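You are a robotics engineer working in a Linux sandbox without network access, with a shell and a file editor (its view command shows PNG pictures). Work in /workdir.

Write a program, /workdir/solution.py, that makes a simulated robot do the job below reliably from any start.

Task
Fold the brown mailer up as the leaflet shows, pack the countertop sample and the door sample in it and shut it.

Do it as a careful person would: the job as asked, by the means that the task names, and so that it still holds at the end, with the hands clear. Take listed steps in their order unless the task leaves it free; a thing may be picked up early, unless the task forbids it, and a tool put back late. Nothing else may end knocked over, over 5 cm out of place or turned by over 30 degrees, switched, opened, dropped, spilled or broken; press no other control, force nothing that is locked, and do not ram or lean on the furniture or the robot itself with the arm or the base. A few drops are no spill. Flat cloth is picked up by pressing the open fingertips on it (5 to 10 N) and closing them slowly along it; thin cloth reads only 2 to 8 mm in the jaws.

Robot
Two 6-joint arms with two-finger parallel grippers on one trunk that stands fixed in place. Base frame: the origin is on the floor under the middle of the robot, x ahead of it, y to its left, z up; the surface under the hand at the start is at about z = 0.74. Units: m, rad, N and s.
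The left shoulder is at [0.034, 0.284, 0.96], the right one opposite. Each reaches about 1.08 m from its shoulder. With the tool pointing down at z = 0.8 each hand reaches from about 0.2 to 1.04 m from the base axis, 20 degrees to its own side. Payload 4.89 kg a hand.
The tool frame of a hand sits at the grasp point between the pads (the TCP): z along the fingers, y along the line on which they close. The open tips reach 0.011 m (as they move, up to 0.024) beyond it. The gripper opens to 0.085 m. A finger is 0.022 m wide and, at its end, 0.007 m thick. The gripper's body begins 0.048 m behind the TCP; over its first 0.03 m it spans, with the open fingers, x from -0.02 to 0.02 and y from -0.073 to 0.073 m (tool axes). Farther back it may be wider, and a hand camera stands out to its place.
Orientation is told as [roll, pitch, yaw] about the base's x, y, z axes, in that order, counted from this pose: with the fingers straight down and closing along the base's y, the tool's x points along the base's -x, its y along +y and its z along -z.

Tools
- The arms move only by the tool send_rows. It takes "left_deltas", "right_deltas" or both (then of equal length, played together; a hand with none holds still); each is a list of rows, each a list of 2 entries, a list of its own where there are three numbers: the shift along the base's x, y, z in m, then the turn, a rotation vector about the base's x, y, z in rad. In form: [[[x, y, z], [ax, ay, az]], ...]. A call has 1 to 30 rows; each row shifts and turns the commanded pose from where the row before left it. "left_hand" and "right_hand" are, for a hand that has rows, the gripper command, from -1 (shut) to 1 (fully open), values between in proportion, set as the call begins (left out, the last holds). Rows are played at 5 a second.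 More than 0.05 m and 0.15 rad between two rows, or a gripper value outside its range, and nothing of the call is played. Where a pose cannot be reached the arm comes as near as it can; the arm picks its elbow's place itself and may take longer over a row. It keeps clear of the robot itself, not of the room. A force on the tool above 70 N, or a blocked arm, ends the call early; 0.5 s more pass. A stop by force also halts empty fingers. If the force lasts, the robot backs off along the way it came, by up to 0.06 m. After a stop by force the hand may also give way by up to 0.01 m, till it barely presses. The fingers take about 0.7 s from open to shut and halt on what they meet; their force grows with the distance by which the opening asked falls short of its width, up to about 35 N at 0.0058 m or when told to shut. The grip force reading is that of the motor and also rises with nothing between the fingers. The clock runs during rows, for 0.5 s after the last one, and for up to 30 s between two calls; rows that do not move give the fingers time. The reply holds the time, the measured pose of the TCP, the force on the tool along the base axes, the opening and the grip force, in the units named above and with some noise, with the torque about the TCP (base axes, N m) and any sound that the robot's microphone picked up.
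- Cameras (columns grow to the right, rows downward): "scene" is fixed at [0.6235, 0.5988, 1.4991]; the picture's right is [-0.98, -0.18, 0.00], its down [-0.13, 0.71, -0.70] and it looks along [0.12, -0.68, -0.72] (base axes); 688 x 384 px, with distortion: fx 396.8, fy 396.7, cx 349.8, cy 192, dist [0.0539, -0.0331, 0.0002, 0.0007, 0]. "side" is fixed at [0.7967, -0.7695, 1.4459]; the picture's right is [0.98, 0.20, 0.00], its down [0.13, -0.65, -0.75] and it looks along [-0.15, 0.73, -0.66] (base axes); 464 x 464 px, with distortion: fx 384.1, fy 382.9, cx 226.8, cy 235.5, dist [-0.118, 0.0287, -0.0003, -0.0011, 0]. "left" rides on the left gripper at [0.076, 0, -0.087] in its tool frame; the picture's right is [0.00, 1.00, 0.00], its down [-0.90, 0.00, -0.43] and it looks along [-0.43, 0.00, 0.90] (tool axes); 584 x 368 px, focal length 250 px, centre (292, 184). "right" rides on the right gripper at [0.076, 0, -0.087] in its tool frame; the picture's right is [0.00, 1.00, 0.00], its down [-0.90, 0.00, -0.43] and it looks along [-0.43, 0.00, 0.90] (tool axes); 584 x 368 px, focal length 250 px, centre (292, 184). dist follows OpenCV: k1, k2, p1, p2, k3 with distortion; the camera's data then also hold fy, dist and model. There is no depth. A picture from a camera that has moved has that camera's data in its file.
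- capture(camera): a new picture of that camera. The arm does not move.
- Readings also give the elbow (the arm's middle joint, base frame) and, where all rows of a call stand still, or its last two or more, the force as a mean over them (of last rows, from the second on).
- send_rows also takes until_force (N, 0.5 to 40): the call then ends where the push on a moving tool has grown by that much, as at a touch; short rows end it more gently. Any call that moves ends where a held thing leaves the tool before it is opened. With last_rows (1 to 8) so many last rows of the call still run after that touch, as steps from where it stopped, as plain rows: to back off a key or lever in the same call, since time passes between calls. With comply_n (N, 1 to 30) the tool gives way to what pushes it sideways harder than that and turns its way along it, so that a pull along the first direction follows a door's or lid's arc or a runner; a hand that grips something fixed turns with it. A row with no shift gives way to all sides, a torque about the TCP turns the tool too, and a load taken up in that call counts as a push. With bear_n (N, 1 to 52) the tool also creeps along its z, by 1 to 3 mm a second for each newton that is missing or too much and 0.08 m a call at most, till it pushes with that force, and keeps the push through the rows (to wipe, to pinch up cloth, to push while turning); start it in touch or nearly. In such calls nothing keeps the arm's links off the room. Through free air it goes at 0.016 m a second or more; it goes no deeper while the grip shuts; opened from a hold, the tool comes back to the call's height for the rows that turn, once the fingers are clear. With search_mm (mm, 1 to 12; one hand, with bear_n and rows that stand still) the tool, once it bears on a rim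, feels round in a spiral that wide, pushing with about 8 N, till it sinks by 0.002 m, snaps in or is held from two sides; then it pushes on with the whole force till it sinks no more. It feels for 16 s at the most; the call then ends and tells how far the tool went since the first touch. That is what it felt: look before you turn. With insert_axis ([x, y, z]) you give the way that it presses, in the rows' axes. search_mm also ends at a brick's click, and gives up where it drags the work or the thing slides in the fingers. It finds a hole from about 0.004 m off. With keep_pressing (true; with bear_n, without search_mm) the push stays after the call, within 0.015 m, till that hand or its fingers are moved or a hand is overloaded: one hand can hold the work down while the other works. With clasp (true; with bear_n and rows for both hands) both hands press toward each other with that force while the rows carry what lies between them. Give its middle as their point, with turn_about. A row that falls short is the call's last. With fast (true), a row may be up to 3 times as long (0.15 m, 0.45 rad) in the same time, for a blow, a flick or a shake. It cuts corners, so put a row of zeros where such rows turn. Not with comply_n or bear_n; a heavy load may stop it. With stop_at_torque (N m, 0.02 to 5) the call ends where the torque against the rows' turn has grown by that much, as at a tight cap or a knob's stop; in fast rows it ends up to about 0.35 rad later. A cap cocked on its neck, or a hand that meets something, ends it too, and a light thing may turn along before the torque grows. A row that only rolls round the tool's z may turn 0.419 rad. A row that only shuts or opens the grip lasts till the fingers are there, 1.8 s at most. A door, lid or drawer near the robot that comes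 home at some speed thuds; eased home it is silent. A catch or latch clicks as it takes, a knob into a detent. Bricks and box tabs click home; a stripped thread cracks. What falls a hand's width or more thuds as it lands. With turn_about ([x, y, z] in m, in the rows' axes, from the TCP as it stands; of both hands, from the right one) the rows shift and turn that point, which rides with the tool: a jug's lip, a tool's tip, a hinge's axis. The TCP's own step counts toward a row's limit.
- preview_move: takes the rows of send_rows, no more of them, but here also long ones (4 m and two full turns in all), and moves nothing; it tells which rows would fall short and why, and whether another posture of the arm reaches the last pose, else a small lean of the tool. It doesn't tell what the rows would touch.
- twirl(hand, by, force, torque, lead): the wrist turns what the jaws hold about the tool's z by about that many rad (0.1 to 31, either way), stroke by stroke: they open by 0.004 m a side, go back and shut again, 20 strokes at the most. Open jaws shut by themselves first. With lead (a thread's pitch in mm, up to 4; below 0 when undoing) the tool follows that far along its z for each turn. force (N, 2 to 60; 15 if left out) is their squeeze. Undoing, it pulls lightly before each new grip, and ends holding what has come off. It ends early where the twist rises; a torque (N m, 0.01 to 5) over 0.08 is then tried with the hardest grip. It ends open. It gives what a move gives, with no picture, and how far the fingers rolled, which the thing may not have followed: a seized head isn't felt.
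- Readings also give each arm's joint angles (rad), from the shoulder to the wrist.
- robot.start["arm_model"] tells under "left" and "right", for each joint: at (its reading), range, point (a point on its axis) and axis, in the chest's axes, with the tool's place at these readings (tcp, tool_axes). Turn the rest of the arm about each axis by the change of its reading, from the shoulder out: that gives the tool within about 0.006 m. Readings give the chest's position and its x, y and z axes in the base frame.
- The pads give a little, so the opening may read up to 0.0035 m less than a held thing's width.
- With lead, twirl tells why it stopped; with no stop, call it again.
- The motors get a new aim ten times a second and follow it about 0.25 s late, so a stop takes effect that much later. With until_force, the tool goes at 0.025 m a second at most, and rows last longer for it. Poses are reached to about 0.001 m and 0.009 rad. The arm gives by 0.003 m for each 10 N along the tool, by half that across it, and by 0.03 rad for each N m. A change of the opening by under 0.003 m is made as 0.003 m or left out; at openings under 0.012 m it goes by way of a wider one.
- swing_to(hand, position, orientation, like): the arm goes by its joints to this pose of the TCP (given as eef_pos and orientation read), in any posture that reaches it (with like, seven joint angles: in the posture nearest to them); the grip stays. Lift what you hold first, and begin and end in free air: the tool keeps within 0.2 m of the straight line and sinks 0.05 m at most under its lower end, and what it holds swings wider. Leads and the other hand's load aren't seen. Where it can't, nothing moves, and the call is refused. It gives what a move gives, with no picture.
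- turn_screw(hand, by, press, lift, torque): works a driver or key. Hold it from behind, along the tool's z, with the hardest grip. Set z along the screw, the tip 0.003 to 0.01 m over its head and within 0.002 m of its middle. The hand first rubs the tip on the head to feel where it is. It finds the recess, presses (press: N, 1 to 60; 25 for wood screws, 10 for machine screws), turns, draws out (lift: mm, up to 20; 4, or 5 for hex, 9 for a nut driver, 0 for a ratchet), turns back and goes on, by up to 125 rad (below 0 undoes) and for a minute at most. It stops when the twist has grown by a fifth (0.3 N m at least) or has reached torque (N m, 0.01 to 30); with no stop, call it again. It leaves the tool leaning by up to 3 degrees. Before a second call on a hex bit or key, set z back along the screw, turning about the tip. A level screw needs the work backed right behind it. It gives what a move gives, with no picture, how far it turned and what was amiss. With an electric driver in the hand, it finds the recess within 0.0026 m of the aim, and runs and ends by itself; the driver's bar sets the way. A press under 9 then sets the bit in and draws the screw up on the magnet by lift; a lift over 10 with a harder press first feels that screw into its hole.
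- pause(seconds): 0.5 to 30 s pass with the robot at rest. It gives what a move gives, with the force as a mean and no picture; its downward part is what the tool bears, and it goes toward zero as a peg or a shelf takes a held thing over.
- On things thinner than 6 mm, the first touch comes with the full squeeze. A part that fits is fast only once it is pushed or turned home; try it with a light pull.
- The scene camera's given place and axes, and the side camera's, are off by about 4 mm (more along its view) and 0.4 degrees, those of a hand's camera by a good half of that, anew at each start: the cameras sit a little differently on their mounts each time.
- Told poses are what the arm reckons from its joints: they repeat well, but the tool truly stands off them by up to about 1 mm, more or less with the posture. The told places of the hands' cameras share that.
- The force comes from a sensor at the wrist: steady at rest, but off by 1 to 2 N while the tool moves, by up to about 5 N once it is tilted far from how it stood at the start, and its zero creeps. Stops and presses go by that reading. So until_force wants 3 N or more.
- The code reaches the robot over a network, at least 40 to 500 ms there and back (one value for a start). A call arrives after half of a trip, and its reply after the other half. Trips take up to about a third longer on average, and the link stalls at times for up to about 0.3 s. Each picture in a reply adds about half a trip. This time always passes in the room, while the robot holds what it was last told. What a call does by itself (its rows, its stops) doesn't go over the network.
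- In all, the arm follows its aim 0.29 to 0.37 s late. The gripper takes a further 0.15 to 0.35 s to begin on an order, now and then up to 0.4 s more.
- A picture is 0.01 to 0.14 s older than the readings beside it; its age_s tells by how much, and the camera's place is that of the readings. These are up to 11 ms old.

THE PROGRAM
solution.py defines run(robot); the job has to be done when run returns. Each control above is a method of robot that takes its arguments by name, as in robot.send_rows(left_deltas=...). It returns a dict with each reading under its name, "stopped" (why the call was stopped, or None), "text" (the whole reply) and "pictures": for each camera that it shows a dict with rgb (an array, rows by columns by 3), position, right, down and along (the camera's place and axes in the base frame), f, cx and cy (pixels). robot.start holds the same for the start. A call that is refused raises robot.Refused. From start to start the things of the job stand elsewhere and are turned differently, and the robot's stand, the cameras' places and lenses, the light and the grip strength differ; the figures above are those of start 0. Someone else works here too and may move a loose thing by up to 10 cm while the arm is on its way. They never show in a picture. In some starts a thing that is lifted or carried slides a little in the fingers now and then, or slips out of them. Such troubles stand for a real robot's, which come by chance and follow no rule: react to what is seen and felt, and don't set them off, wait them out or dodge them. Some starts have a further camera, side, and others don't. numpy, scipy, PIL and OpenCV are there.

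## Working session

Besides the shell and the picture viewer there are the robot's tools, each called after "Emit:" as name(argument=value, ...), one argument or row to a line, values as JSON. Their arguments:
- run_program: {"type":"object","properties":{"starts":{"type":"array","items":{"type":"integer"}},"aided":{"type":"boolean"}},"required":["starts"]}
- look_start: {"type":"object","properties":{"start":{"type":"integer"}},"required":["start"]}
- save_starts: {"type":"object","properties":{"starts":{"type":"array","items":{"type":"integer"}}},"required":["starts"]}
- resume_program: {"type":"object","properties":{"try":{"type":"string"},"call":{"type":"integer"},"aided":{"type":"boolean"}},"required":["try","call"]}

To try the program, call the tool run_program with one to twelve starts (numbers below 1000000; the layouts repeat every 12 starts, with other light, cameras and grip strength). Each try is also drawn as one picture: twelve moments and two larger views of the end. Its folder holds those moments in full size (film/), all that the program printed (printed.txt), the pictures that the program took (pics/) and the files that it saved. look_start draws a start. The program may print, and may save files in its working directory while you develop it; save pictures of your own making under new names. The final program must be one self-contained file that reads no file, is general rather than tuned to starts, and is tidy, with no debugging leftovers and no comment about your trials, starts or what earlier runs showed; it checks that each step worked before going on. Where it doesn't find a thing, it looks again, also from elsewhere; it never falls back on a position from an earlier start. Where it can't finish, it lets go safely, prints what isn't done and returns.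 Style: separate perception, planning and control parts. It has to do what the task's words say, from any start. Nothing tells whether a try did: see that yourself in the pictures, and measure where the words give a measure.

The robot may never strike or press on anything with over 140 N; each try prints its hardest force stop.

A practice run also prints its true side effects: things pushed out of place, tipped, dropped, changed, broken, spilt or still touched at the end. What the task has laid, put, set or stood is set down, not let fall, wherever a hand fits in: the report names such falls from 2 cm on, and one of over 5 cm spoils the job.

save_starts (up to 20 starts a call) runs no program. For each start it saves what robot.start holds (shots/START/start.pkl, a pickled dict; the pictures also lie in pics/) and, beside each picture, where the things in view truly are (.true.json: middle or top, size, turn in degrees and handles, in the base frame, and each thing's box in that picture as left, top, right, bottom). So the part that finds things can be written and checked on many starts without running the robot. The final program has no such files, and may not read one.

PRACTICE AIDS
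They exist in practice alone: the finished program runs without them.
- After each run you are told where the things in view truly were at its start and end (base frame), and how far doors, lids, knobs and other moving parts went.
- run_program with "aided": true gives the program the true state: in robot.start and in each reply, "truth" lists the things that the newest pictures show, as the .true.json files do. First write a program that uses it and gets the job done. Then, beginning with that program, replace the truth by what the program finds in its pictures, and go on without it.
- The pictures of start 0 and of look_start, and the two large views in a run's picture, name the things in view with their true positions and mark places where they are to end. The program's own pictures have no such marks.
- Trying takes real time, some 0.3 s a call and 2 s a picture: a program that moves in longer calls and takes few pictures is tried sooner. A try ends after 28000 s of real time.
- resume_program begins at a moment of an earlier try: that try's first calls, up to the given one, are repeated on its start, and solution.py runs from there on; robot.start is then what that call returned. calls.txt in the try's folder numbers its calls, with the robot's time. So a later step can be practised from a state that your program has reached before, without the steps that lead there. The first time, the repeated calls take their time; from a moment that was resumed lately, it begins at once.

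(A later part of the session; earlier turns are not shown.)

```bash
cd /workdir; ls; wc -l src/*; ls -d */ tries/* 2>/dev/null | tail -30
```

```text
dev
lg
mk
pics
runs
shots
solution.py
src
start0
v
  224 src/1_model.py
  485 src/2_see.py
  305 src/3_plan.py
  552 src/4_control.py
  393 src/5_job.py
 1959 total
dev/
pics/
runs/
shots/
src/
start0/
v/
```

```bash
cd /workdir; cat src/1_model.py
```

```text
"""Fold the brown mailer, pack the two samples in it and shut it.

Lengths are in mm, angles in degrees, forces in N.  The mailer's own frame has its origin
under the middle of the base panel, u toward the lid, v to the left and z up.

Parts: shapes (geometry, mailer, gripper), perception, planning, control, the job.
"""
import copy
import itertools
from collections import namedtuple
from contextlib import suppress

import cv2
import numpy as np
from scipy import ndimage
from scipy.spatial.distance import cdist
from scipy.spatial.transform import Rotation


class Trouble(Exception):
    """A step that did not go as it should."""


# ======================================================================================
# Shapes
# ======================================================================================

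HANDS = ("left", "right")
SIDE = {"left": 1, "right": -1}
OTHER = {"left": "right", "right": "left"}
Pose = namedtuple("Pose", "p R")


def vec(*numbers):
    return np.array(numbers, float)


def sin(angle):
    return np.sin(np.radians(angle))


def cos(angle):
    return np.cos(np.radians(angle))


def heading(direction):
    return float(np.degrees(np.arctan2(direction[1], direction[0])))


def wrap(angle, period=360):
    return (angle + period / 2) % period - period / 2


def unit(a):
    return a / np.linalg.norm(a, axis=-1, keepdims=True)


def rot(axis, angle):
    """Rotation matrix about a unit axis."""
    x, y, z = axis
    cross = np.array([[0, -z, y], [z, 0, -x], [-y, x, 0]], float)
    return np.eye(3) + sin(angle) * cross + (1 - cos(angle)) * cross @ cross


def rx(angle):
    return rot((1, 0, 0), angle)


def ry(angle):
    return rot((0, 1, 0), angle)


def rz(angle):
    return rot((0, 0, 1), angle)


def turn_between(start, end):
    """Rotation vector (rad) from one orientation to another."""
    return Rotation.from_matrix(end @ start.T).as_rotvec()


DOWN = np.diag([-1.0, 1.0, -1.0])
UP = vec(0, 0, 1)
FINGER_WIDTH, FINGER_THICKNESS, FULL_OPENING = 22.0, 7.0, 85.0


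def pointing(azimuth, dip, roll=0):
    """Tool orientation whose fingers point along an azimuth, dipped below the level."""
    return rz(azimuth) @ ry(dip - 90) @ DOWN @ rz(roll)


def tip_length(opening):
    """How far the fingertips reach beyond the TCP; they swing on an arc."""
    return np.sqrt(57.5 ** 2 - (opening / 2 - 5.5) ** 2) - 33


def tip_bulge(R, normal, opening):
    """How far the outermost fingertip corner stands from the tips' middle along a normal."""
    return (FINGER_WIDTH / 2 * abs(normal @ R[:, 0])
            + (opening / 2 + FINGER_THICKNESS) * abs(normal @ R[:, 1]))


def block(x, y, z):
    return np.array(list(itertools.product(x, y, z)), float)


def gripper_parts(opening):
    """Corners of the fingers, their links and the palm, in tool axes."""
    y, tip = opening / 2, tip_length(opening)
    finger = np.vstack([block((-11, 11), (y, y + 7), (tip,)),
                        block((-11, 11), (y, y + 13), (tip - 12, tip - 38))])
    knuckle = block((-14, 14), (y + 1, y + 31), (tip - 39, tip - 57))
    link = np.vstack([block((-19, 19), (y + 2, y + 14), (tip - 44,)), block((-19, 19), (7, 20), (-80,))])
    half = [finger, knuckle, link]
    return half + [part * (1, -1, 1) for part in half] + [block((-15, 15), (-25, 25), (-80, -50))]


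def backed_off(pose, distance):
    return Pose(pose.p - pose.R[:, 2] * distance, pose.R)


def raised(pose, height):
    return Pose(pose.p + UP * height, pose.R)


class Frame:
    """An upright frame on the table; it turns local fingertip places into tool poses."""

    def __init__(self, origin, yaw):
        self.origin, self.yaw = vec(*origin), float(yaw)
        self.axes = rz(yaw)

    def world(self, points):
        return np.asarray(points, float) @ self.axes.T + self.origin

    def local(self, points):
        return (np.asarray(points, float) - self.origin) @ self.axes

    def shifted(self, pose, *shift):
        return Pose(pose.p + self.axes @ vec(*shift), pose.R)

    def tips_at(self, point, R, opening=0):
        """The middle between the fingertips at a point."""
        R = self.axes @ R
        return Pose(self.world(point) - R[:, 2] * tip_length(opening), R)

    def tips_over(self, u, v, z, R, opening=0):
        """The lowest fingertip corner at height z."""
        return self.tips_at((u, v, z + tip_bulge(R, UP, opening)), R, opening)

    def tips_against(self, point, normal, R):
        """Shut fingertips touching the card at a point; the normal faces the fingers."""
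        return self.tips_at(point + normal * (CARD / 2 + tip_bulge(R, normal, 0)), R)


CARD = 2.8
HALF_U, HALF_V, WALL, LID, FLAP = 61.5, 98.0, 65.5, 118.0, 58.5
SAMPLE = vec(100, 50, 19)
Panel = namedtuple("Panel", "parent hinge axis outline")


def mailer_panels():
    """The flat blank: each panel with its parent, its crease and its outline."""
    def strip(u0, u1, v0, v1):
        return [(u0, v0), (u1, v0), (u1, v1), (u0, v1)]

    flap_side = [(245, 82), (285, 82), (298, 76.5), (303.8, 63)]
    ear = [(63.5, 94), (124.2, 94), (122.3, 125), (109, 152), (67, 152), (63.5, 148)]
    wing = [(129.5, 86.5), (239, 86.5), (219.7, 142.4), (180, 142.4), (160, 131), (146.5, 119.5),
            (137.7, 109.4), (131.7, 99.6)]
    panels = {
        "base": (None, (0, 0), (0, 1), strip(-HALF_U, HALF_U, -HALF_V, HALF_V)),
        "front wall": ("base", (-HALF_U, 0), (0, 1), strip(-126, -HALF_U, -94, 94)),
        "back wall": ("base", (HALF_U, 0), (0, -1), strip(HALF_U, 127, -94, 94)),
        "lid": ("back wall", (127, 0), (0, -1), strip(127, 245, -86.5, 86.5)),
        "tuck flap": ("lid", (245, 0), (0, -1),
                      [(u, -v) for u, v in flap_side] + flap_side[::-1]),
    }
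    for hand, side in SIDE.items():
        for name, parent, crease, outline in (
                ("back ear", "back wall", 94, ear),
                ("front ear", "front wall", 94, [(-u, v) for u, v in ear]),
                ("wing", "lid", 86.5, wing),
                ("outer wall", "base", HALF_V, strip(-62.5, 62.5, HALF_V, 162.5)),
                ("wall top", hand + " outer wall", 162.5, strip(-58.5, 58.5, 162.5, 170)),
                ("inner wall", hand + " wall top", 170,
                 [(-58.5, 170), (58.5, 170), (56.5, 233), (-56.5, 233)])):
            panels[f"{hand} {name}"] = (parent, (0, side * crease), (side, 0),
                                        [(u, side * v) for u, v in outline])
    return {name: Panel(parent, vec(*hinge, CARD / 2), vec(*axis, 0), np.array(outline, float))
            for name, (parent, hinge, axis, outline) in panels.items()}


PANELS = mailer_panels()
BLANK_CORNERS = np.vstack([np.c_[p.outline, np.zeros(len(p.outline))] for p in PANELS.values()])


def panels_beyond(name):
    """The panels that hang on a panel, directly or through others."""
    children = [child for child, panel in PANELS.items() if panel.parent == name]
    return children + [farther for child in children for farther in panels_beyond(child)]


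class Mailer(Frame):
    """The mailer's place and the angle of each crease (0 is flat)."""

    def __init__(self, origin, yaw, folds=None):
        super().__init__(origin, yaw)
        self.folds = {**{name: 0.0 for name in PANELS}, **(folds or {})}

    def folded(self, folds):
        return Mailer(self.origin, self.yaw, {**self.folds, **folds})

    def placements(self):
        """For each panel the rotation and shift that take its flat points into the room."""
        placed = {None: (self.axes, self.origin)}
        for name, panel in PANELS.items():
            R, t = placed[panel.parent]
            fold = rot(panel.axis, self.folds[name])
            placed[name] = (R @ fold, t + R @ (panel.hinge - fold @ panel.hinge))
        del placed[None]
        return placed
```

```bash
cd /workdir; cat src/2_see.py
```

```text
# ======================================================================================
# Perception
# ======================================================================================

# The table: a frame on its front edge, its free cells, each cell's distance to a standing
# thing, and how much higher than that frame each hand feels the top.
Table = namedtuple("Table", "frame free room touch")
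Fit = namedtuple("Fit", "values support")
CELL = 4.0


class View:
    """One picture, its camera and the colour cues drawn from it."""

    def __init__(self, picture, mount, tool=None, opening=FULL_OPENING):
        self.rgb = np.asarray(picture["rgb"], np.float32)
        self.told = Pose(vec(*picture["position"]) * 1000,
                         np.array([picture["right"], picture["down"], picture["along"]]).T)
        self.focal = vec(picture["f"], picture.get("fy", picture["f"]))
        self.centre = vec(picture["cx"], picture["cy"]) - 0.5
        self.radial = picture.get("dist", (0, 0))[:2]
        self.mount = mount
        red, green, blue = np.log(cv2.GaussianBlur(self.rgb, (0, 0), 1.0) + 6).transpose(2, 0, 1)
        self.chroma = np.dstack([red - green, green - blue])
        self.brightness = (red + green + blue) / 3
        self.usable = np.ones(self.rgb.shape[:2], np.float32)
        if tool is not None:
            for part in gripper_parts(opening):
                hull = cv2.convexHull(self.project(part @ tool.R.T + tool.p).astype(np.int32))
                cv2.fillConvexPoly(self.usable, hull, 0)
            self.usable = cv2.erode(self.usable, np.ones((15, 15), np.uint8))

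    def camera(self):
        """The told camera pose, corrected by how the camera sits on its mount."""
        tilt = Rotation.from_rotvec(self.mount[3:], degrees=True).as_matrix()
        return Pose(self.told.p + self.told.R @ self.mount[:3], self.told.R @ tilt)

    def project(self, points):
        place, axes = self.camera()
        seen = (points - place) @ axes
        flat = seen[..., :2] / np.maximum(seen[..., 2:], 1)
        r2 = np.minimum((flat ** 2).sum(-1, keepdims=True), 2)
        return flat * (1 + self.radial[0] * r2 + self.radial[1] * r2 ** 2) * self.focal + self.centre

    @staticmethod
    def read(image, pixels):
        """Image values at a two-dimensional array of pixel places; zero outside."""
        return cv2.remap(image, np.clip(pixels, -9, 9999).astype(np.float32), None, cv2.INTER_LINEAR)

    def through(self, corners):
        """The same view, but only what shows through a window with these corners."""
        window, part = np.zeros_like(self.usable), copy.copy(self)
        cv2.fillConvexPoly(window, self.project(corners).astype(np.int32), 1)
        part.usable = self.usable * window
        return part

    def from_above(self, image, grid):
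        """An image laid onto a grid of points, and where that is valid."""
        pixels = self.project(grid)
        return self.read(image, pixels), self.read(self.usable, pixels) > 0.99


def table_grid(frame, z=0.0, u=(-300, 700), v=(-900, 900), cell=CELL):
    us, vs = np.meshgrid(np.arange(*u, cell), np.arange(*v, cell), indexing="ij")
    return frame.world(np.dstack([us, vs, np.full_like(us, z)]))


def stamp(shape, polygons, origin, cell=CELL):
    """Mask of (u, v) polygons on a grid whose first cell lies at origin."""
    mask = np.zeros(shape, np.uint8)
    for polygon in polygons:
        corners = (np.asarray(polygon)[:, :2] - origin)[:, ::-1] / cell
        cv2.fillPoly(mask, [np.round(corners * 16).astype(np.int32)], 1, shift=4)
    return mask > 0


def best_matches(evidence, polygons, turns, rim, cell, count):
    """Cells and turns at which polygons cover high evidence with low evidence round them."""
    half = int((max(np.linalg.norm(p, axis=1).max() for p in polygons) + rim) / cell) + 1
    scores = []
    for turn in turns:
        inside = stamp((2 * half + 1,) * 2, [p @ rz(turn)[:2, :2].T for p in polygons],
                       -half * cell, cell)
        ring = ~inside & (ndimage.distance_transform_edt(~inside) * cell <= rim)
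        kernel = (inside / inside.sum() - ring / ring.sum()).astype(np.float32)
        scores.append(cv2.filter2D(evidence.astype(np.float32), -1, kernel, borderType=cv2.BORDER_CONSTANT))
    top, turn = np.max(scores, 0), np.argmax(scores, 0)
    peaks = np.argwhere(top == ndimage.maximum_filter(top, 21))
    peaks = sorted(map(tuple, peaks), key=lambda peak: -top[peak])[:count]
    return [(peak, turns[turn[peak]]) for peak in peaks]


class Plates:
    """Flat convex plates of one thickness, with points along their rims."""

    def __init__(self, outlines, thickness, spacing):
        self.thickness, self.sides = thickness, []
        owners, points, outward = [], [], []
        for k, outline in enumerate(outlines):
            runs = np.roll(outline, -1, 0) - outline
            normals = unit(runs[:, ::-1] * (1, -1))
            normals *= np.sign(((outline - outline.mean(0)) * normals).sum(1, keepdims=True))
            self.sides.append((normals, (outline * normals).sum(1)))
            for corner, run, normal in zip(outline, runs, normals):
                count = int(np.linalg.norm(run) / spacing)
                for share in np.arange(1, count) / max(count, 1):
                    owners.append(k)
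                    points.append([*(corner + run * share), thickness / 2])
                    outward.append([*normal, 0])
        self.owners, self.points, self.outward = map(np.array, (owners, points, outward))

    def placed(self, placements):
        """Rim points, their outward directions and their plates' normals in the room."""
        R = np.array([R for R, _ in placements])[self.owners]
        t = np.array([t for _, t in placements])[self.owners]
        return (np.einsum("nij,nj->ni", R, self.points) + t,
                np.einsum("nij,nj->ni", R, self.outward), R[:, :, 2])

    def distances(self, placements, eye, rays):
        """How far each ray from the eye runs till it meets each plate; inf for a miss."""
        lengths = np.full((len(placements), len(rays)), np.inf)
        for k, ((R, t), (normals, offsets)) in enumerate(zip(placements, self.sides)):
            start, along = (eye - t) @ R, rays @ R
            length = (self.thickness / 2 - start[2]) / (along[:, 2] + 1e-9)
            met = start[:2] + along[:, :2] * length[:, None]
            hit = (length > 0) & (met @ normals.T <= offsets + 0.7).all(1)
            lengths[k, hit] = length[hit]
        return lengths

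    def gaps(self, placements, points):
        """Rough distance from each point to the nearest plate."""
        gaps = []
        for (R, t), (normals, offsets) in zip(placements, self.sides):
            flat = (points - t) @ R
            beyond = (flat[:, :2] @ normals.T - offsets).max(1)
            above = np.abs(flat[:, 2] - self.thickness / 2) - self.thickness / 2
            gaps.append(np.hypot(np.maximum(beyond, 0), np.maximum(above, 0)))
        return np.min(gaps, 0)


MAILER_PLATES = Plates([panel.outline for panel in PANELS.values()], CARD, 6)
SAMPLE_OUTLINE = np.array([(-1, -1), (1, -1), (1, 1), (-1, 1)]) * SAMPLE[:2] / 2
# The countertop sample is grey all over; of the door sample only the top face is.
SAMPLE_PLATES = {"countertop sample": Plates([SAMPLE_OUTLINE], SAMPLE[2], 3),
                 "door sample": Plates([SAMPLE_OUTLINE], 1.0, 3)}
Rims = namedtuple("Rims", "index face pixels normals outer")


def visible_rims(view, plates, placements):
    """The rim points that the view should show, and which of them border the background."""
    points, outward, normals = plates.placed(placements)
    eye = view.camera().p
    rays, ranges = unit(points - eye), np.linalg.norm(points - eye, axis=1)
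    away = unit(np.cross(rays, np.cross(outward, normals)))
    away *= np.sign((away * outward).sum(1, keepdims=True) + 1e-9)
    face = np.sign((away * normals).sum(1)) * plates.thickness / 2
    edge = points + normals * face[:, None]
    own = np.arange(len(placements))[:, None] == plates.owners
    before = np.where(own, np.inf, plates.distances(placements, eye, unit(edge - away * 2 - eye)))
    beside = np.where(own, np.inf, plates.distances(placements, eye, unit(edge + away * 4 - eye)))
    behind, neighbour = beside.min(0), beside.argmin(0)
    slant = np.abs((np.array([R[:, 2] for R, _ in placements])[neighbour] * normals).sum(1))
    seamless = (slant > cos(35)) & (behind < ranges + 25)
    shown = (before.min(0) > ranges - 6) & (behind > ranges - 6) & ~seamless
    pixels = view.project(edge)
    tangents = unit(view.project(edge + np.cross(outward, normals)) - pixels + 1e-9)
    across = tangents[:, ::-1] * (1, -1)
    across *= np.sign((across * (view.project(edge + away) - pixels)).sum(1, keepdims=True))
    index = np.flatnonzero(shown & (view.read(view.usable, pixels[None])[0] > 0.99))
    return Rims(index, face[index], pixels[index], across[index], np.isinf(behind[index]))


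def edge_strength(view, rims, offsets, hue):
    """How much of an edge lies at each offset along the rims' normals.

    Toward the background the colour must also change as hue says: it weighs the two chroma
    channels such that the thing's own side is the higher one.
    """
    lines = rims.pixels[:, None] + rims.normals[:, None] * offsets[:, None]
    tangents = rims.normals[:, None, ::-1] * (1, -1)

    def step(image, gap):
        ahead, behind = (np.mean([view.read(image, lines + rims.normals[:, None] * way * gap + tangents * k)
                                  for k in (-1.5, 0, 1.5)], 0) for way in (1, -1))
        return behind - ahead, (behind + ahead) / 2

    change, level = step(view.rgb, 0.8)
    contrast = np.linalg.norm(change, axis=2) / (np.linalg.norm(level, axis=2).mean(1, keepdims=True) + 20)
    tint = np.clip(step(view.chroma, 2.0)[0] @ hue / 0.15, 0, 1.5)
    strength = np.sqrt(contrast / 0.15) * np.where(rims.outer[:, None], tint, 0.8)
    return strength * (view.read(view.usable, lines) > 0.99)


def find_edges(view, rims, reach, hue):
    """For each rim point the offset of the likeliest edge within reach, and a weight for it."""
    offsets = np.arange(-reach, reach + 0.1, 0.5)
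    strength = edge_strength(view, rims, offsets, hue)
    best = (strength * (1 - 0.35 * (offsets / reach) ** 2))[:, 1:-1].argmax(1) + 1
    before, peak, after = (strength[np.arange(len(best)), best + k] for k in (-1, 0, 1))
    shift = np.clip((after - before) / (2 * np.maximum(2 * peak - before - after, 1e-6)), -1, 1)
    return offsets[best] + 0.5 * shift, np.clip((peak - 0.3) / 0.5, 0, 1)


def fit_plates(views, plates, arrange, start, spread, hue, reaches):
    """Tune values till the plates placed by arrange(values) lie on the pictures' edges.

    spread tells how far each value is expected to lie from start.  The support is, for each
    plate, the count of rim points with an edge on them and the count of those in view.
    """
    values = vec(*start)
    for reach in reaches:
        placements = arrange(values)
        rims = [(view, visible_rims(view, plates, placements)) for view in views]
        rims = [(view, rim) for view, rim in rims if len(rim.index)]
        if not rims:
            return Fit(values, np.zeros((len(placements), 2)))
        found, weights = np.hstack([find_edges(view, rim, reach, hue) for view, rim in rims])

        def misses(trial):
            points, _, normals = plates.placed(arrange(trial))
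            return np.hstack([((view.project(points[rim.index] + normals[rim.index] * rim.face[:, None])
                                - rim.pixels) * rim.normals).sum(1) for view, rim in rims]) - found

        miss = misses(values)
        slopes = np.array([misses(values + nudge) - miss for nudge in np.diag(spread) / 100]).T * 100
        change = np.zeros(len(values))
        for scale in (reach / 2, reach / 3, reach / 4, reach / 4):
            trust = weights / (1 + ((miss + slopes @ change) / scale) ** 2) ** 2 / 6
            change = -np.linalg.solve(slopes.T * trust @ slopes + np.eye(len(values)),
                                      slopes.T * trust @ miss + (values - start) / spread)
        values = values + change * spread
    on_edge = (weights > 0.3) & (np.abs(misses(values)) < 1.5)
    owners = np.hstack([plates.owners[rim.index] for _, rim in rims])
    return Fit(values, np.c_[np.bincount(owners, on_edge, len(placements)),
                             np.bincount(owners, minlength=len(placements))])


def share_supported(fit):
    return fit.support[:, 0].sum() / max(fit.support[:, 1].sum(), 40)


CARD_HUE, GREY_HUE = vec(-0.5, 1.0), vec(-0.7, -0.7)


def mean_from_above(views, images, grid):
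    laid = [view.from_above(image, grid) for view, image in zip(views, images)]
    count = sum(valid for _, valid in laid)
    return sum(image * valid for image, valid in laid) / np.maximum(count, 1), count > 0


def spot_blank(views, table_z):
    """The flat blank, searched for over the whole table; None if it isn't in the pictures."""
    grid = table_grid(Frame((600, 0, table_z), 0), cell=6)
    cues = []
    for view in views:
        cue = (view.chroma @ CARD_HUE).astype(np.float32)
        laid, valid = view.from_above(cue, grid)
        cues.append(np.clip(cue - np.median(laid[valid]), -0.1, 0.25))
    evidence, _ = mean_from_above(views, cues, grid)
    outlines = [panel.outline for panel in PANELS.values()]
    fits = [refine_mailer(views, Mailer(grid[cell], yaw), {}, 15)
            for cell, yaw in best_matches(evidence, outlines, range(-180, 180, 5), 24, 6, 6)]
    return max(fits, key=lambda found: found[1].support[:, 0].sum())


def refine_mailer(views, guess, loose, doubt=6.0):
    """Fit the mailer's place and the loose creases near a guess; gives the mailer and the fit."""
    def mailer(values):
        return Mailer((*values[:2], guess.origin[2]), values[2],
                      {**guess.folds, **dict(zip(loose, values[3:]))})

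    fit = fit_plates(views, MAILER_PLATES, lambda values: list(mailer(values).placements().values()),
                     vec(*guess.origin[:2], guess.yaw, *[guess.folds[name] for name in loose]),
                     vec(doubt, doubt, doubt / 2, *[loose[name] for name in loose]),
                     CARD_HUE, (12, 8, 5, 3, 3))
    return mailer(fit.values), fit


def edge_score(views, mailer):
    """How well the mailer's rims lie on edges; rims that cover each other count only once."""
    placements, score = list(mailer.placements().values()), 0
    for view in views:
        rims = visible_rims(view, MAILER_PLATES, placements)
        if len(rims.index):
            strength = edge_strength(view, rims, np.arange(-2, 2.1), CARD_HUE).max(1)
            crowd = np.maximum(0, 1 - cdist(rims.pixels, rims.pixels) / 5).sum(1)
            score += ((np.minimum(strength, 0.9) - 0.55) / crowd).sum()
    return score


def likely_places(views, mailer, count=4):
    """Places within a hand's width at which the mailer's outline borders on card colour."""
    placements = list(mailer.placements().values())
    points = mailer.local(MAILER_PLATES.placed(placements)[0])
    shifts, turns = table_grid(mailer, 0, (-130, 131), (-130, 131), 10), np.arange(-36, 37, 6)
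    scores = np.zeros((len(turns), *shifts.shape[:2]))
    for view in views:
        rims = visible_rims(view, MAILER_PLATES, placements)
        cue = cv2.GaussianBlur((view.chroma @ CARD_HUE).astype(np.float32), (0, 0), 3)
        for k, turn in enumerate(turns if rims.outer.any() else ()):
            moved = points[rims.index[rims.outer]] @ rz(mailer.yaw + turn).T + shifts.reshape(-1, 1, 3)
            pixels, across = view.project(moved), rims.normals[rims.outer] * 6
            valid = view.read(view.usable, pixels - across) * view.read(view.usable, pixels + across)
            step = view.read(cue, pixels - across) - view.read(cue, pixels + across)
            scores[k] += (np.clip(step, -0.15, 0.15) * valid).sum(1).reshape(shifts.shape[:2])
    peaks = map(tuple, np.argwhere(scores == ndimage.maximum_filter(scores, 5)))
    return [Mailer(shifts[peak[1:]], mailer.yaw + turns[peak[0]], mailer.folds)
            for peak in sorted(peaks, key=lambda peak: -scores[peak])[:count]]


def read_mailer(views, before, expected):
    """The mailer after work on some creases, whether or not they went as expected."""
    loose = {name: 8 if name in expected else 2 for name, angle in before.folds.items()
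             if name in expected or abs(angle) > 5}

    def best_of(guesses):
        return max((refine_mailer(views, guess, loose) for guess in guesses),
                   key=lambda found: edge_score(views, found[0]))

    guesses = [before.folded(expected), before]
    mailer, fit = best_of(guesses)
    if share_supported(fit) < 0.62:
        mailer, fit = best_of([mailer] + [place for guess in guesses for place in likely_places(views, guess)])
    for name in (name for name in PANELS if name in expected):
        low, high = sorted((before.folds[name], expected[name]))
        undone = {other: before.folds[other] for other in panels_beyond(name)
                  if abs(before.folds[other] - mailer.folds[other]) > 30}
        rival = max((mailer.folded({**beyond, name: angle}) for angle in np.arange(low - 20, high + 30, 4)
                     for beyond in ([{}, undone] if undone else [{}])),
                    key=lambda trial: edge_score(views, trial))
        if max(abs(rival.folds[other] - mailer.folds[other]) for other in PANELS) > 6:
            mailer, fit = best_of([mailer, rival])
    return mailer, fit


def calibrate(views, mounts, blank):
    """Find how the hand cameras sit on their mounts from views of the flat blank."""
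    def arrange(values):
        mounts["left"][:], mounts["right"][:] = values[3:9], values[9:]
        return list(Mailer((*values[:2], blank.origin[2]), values[2]).placements().values())

    fit = fit_plates(views, MAILER_PLATES, arrange, vec(*blank.origin[:2], blank.yaw, *[0] * 12),
                     vec(10, 10, 3, *[2.5, 2.5, 2.5, 0.3, 0.3, 0.3] * 2), CARD_HUE, (8, 5, 3, 3, 3))
    arrange(fit.values)
    return Mailer((*fit.values[:2], blank.origin[2]), fit.values[2]), fit


def find_table_edge(views, blank):
    """A frame on the table's front edge, u pointing into the table."""
    best = (0, None)
    for yaw in np.arange(-12, 12.1, 0.5):
        frame = Frame((0, blank.origin[1], blank.origin[2]), yaw)
        grid = table_grid(frame, u=(300, blank.origin[0] + 40), v=(-450, 450), cell=2)[:, ::6]
        steps, counts = 0, 0
        for view in views:
            laid, valid = view.from_above(view.brightness, np.ascontiguousarray(grid))
            valid = valid[2:] & valid[:-2]
            steps = steps + (np.minimum(np.abs(laid[2:] - laid[:-2]), 0.3) * valid).sum(1)
            counts = counts + valid.sum(1)
        line = ndimage.gaussian_filter1d(steps / np.maximum(counts, 40), 0.7)
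        if line.max() > best[0]:
            best = (line.max(), Frame(frame.world((302 + 2 * line.argmax(), 0, 0)), yaw))
    return best[1] if best[0] > 0.08 else None


def footprint(frame, polygons, margin=0):
    """Cells of the frame's table grid within a margin of polygons in the room."""
    grid = table_grid(frame)
    covered = stamp(grid.shape[:2], [frame.local(polygon) for polygon in polygons],
                    frame.local(grid[0, 0])[:2])
    return ndimage.distance_transform_edt(~covered) * CELL <= margin


def outlines_of(mailer):
    return [np.c_[panel.outline, np.zeros(len(panel.outline))] @ R.T + t
            for panel, (R, t) in zip(PANELS.values(), mailer.placements().values())]


def outline_of(sample):
    return sample.world(np.c_[SAMPLE_OUTLINE, np.zeros(4)])


def table_colours(views, frame, blank):
    """The chroma of the bare table in each view, taken from round the blank."""
    grid = table_grid(frame)
    ring = (footprint(frame, outlines_of(blank), 60) & ~footprint(frame, outlines_of(blank), 12)
            & (frame.local(grid)[..., 0] > 10))
    laid = [view.from_above(view.chroma, grid) for view in views]
    overall = np.median(np.vstack([chroma[valid & ring] for chroma, valid in laid]), 0)
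    return [np.median(chroma[valid & ring], 0) if (valid & ring).sum() > 200 else overall
            for chroma, valid in laid]


def bare_table(views, frame, blank):
    """Cells that at least one view shows as plain, table-coloured surface."""
    grid = table_grid(frame)
    bare = np.zeros(grid.shape[:2], bool)
    for view, colour in zip(views, table_colours(views, frame, blank)):
        smooth = cv2.GaussianBlur(view.brightness, (0, 0), 1)
        busy = np.hypot(*np.gradient(smooth)) > 0.05
        odd = np.linalg.norm(cv2.GaussianBlur(view.chroma, (0, 0), 1) - colour, axis=2) > 0.12
        laid, valid = view.from_above((busy | odd).astype(np.float32), grid)
        bare |= ndimage.binary_opening(valid & (laid < 0.5), np.ones((5, 5)))
    return bare & (frame.local(grid)[..., 0] > 0)


def map_table(views, frame, blank, samples, touch):
    """The table with the blank and the samples thought away."""
    loose = footprint(frame, outlines_of(blank), 12)
    for sample in samples:
        loose |= footprint(frame, [outline_of(sample)], 10)
    on_table = frame.local(table_grid(frame))[..., 0] > 12
    taken = ndimage.binary_opening(on_table & ~loose & ~bare_table(views, frame, blank), np.ones((3, 3)))
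    return Table(frame, on_table & ~taken, ndimage.distance_transform_edt(~taken) * CELL, touch)


def refine_sample(views, name, guess, reaches=(8, 5, 3, 3)):
    """Fit a sample that lies flat near a guess; gives its frame and the share of rim found."""
    plates = SAMPLE_PLATES[name]
    lift = guess.origin[2] + SAMPLE[2] - plates.thickness
    fit = fit_plates(views, plates, lambda values: [(rz(values[2]), vec(*values[:2], lift))],
                     vec(*guess.origin[:2], guess.yaw), vec(8, 8, 8), GREY_HUE, reaches)
    return Frame((*fit.values[:2], guess.origin[2]), fit.values[2]), share_supported(fit)


def name_sample(views, sample):
    """Tell the samples by their tops: a white label on a plain dark face or on a speckled one."""
    top = table_grid(sample, SAMPLE[2], (-70, 71), (-45, 46), 2)
    u, v = np.abs(sample.local(top))[..., :2].transpose(2, 0, 1)
    label, ends, around = (u < 16) & (v < 10), (u > 25) & (u < 46) & (v < 22), (u > 60) | (v > 37)
    cues = []
    for view in views:
        laid, valid = view.from_above(view.brightness, top)
        if all(valid[zone].mean() > 0.45 for zone in (label, ends, around)):
            white = np.percentile(laid[label & valid], 75)
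            speckle = np.median(np.abs(laid - cv2.medianBlur(laid, 5))[ends & valid])
            cues.append((white - np.median(laid[around & valid]),
                         white - np.percentile(laid[ends & valid], 35) - 6 * speckle))
    standing_out, darkness = np.median(cues, 0) if cues else (0, 0)
    if standing_out < 0.15:
        return None
    return "door sample" if darkness > 0.42 else "countertop sample"


def spot_samples(views, frame, u=(-40, 480), v=(-800, 800), count=12):
    """The samples that lie flat in a part of a frame's plane, by name."""
    grid = table_grid(frame, SAMPLE[2], u, v)
    cues = []
    for view in views:
        cue = (view.chroma @ GREY_HUE).astype(np.float32)
        laid, valid = view.from_above(cue, grid)
        cues.append(np.clip(cue - np.median(laid[valid] if valid.any() else 0), 0, 0.2))
    evidence, _ = mean_from_above(views, cues, grid)
    found = {}
    for cell, turn in best_matches(evidence, [SAMPLE_OUTLINE], range(-90, 90, 10), 16, CELL, count):
        guess = Frame(grid[cell] - UP * SAMPLE[2], frame.yaw + turn)
        for name in SAMPLE_PLATES:
            sample, share = refine_sample(views, name, guess)
            if share > found.get(name, (None, 0.5))[1] and name_sample(views, sample) == name:
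                found[name] = (sample, share)
    return {name: sample for name, (sample, _) in found.items()}


def samples_inside(views, box):
    """The samples that lie flat on the box's floor."""
    rim = box.world([(u * (HALF_U - 2), v * (HALF_V - 10), WALL) for u, v in ((-1, -1), (1, -1), (1, 1), (-1, 1))])
    return spot_samples([view.through(rim) for view in views], Frame(box.world((0, 0, CARD)), box.yaw),
                        (-100, 100), (-130, 130), 6)


def refine_held(view, name, tool, held):
    """A sample's pose in the tool's frame; it may have slid or tipped between the pads."""
    plates = SAMPLE_PLATES[name]

    def pose(values):
        return Pose(held.p + held.R @ vec(values[0], 0, values[1]), held.R @ ry(values[2]))

    def arrange(values):
        place, R = pose(values)
        return [(tool.R @ R, tool.p + tool.R @ (place + R[:, 2] * (SAMPLE[2] - plates.thickness)))]

    fit = max((fit_plates([view], plates, arrange, vec(shift, 0, 0), vec(8, 4, 6), GREY_HUE, (16, 10, 6, 4))
               for shift in (0, -12, 12)), key=lambda fit: fit.support[0, 0])
    return pose(fit.values), share_supported(fit)
```

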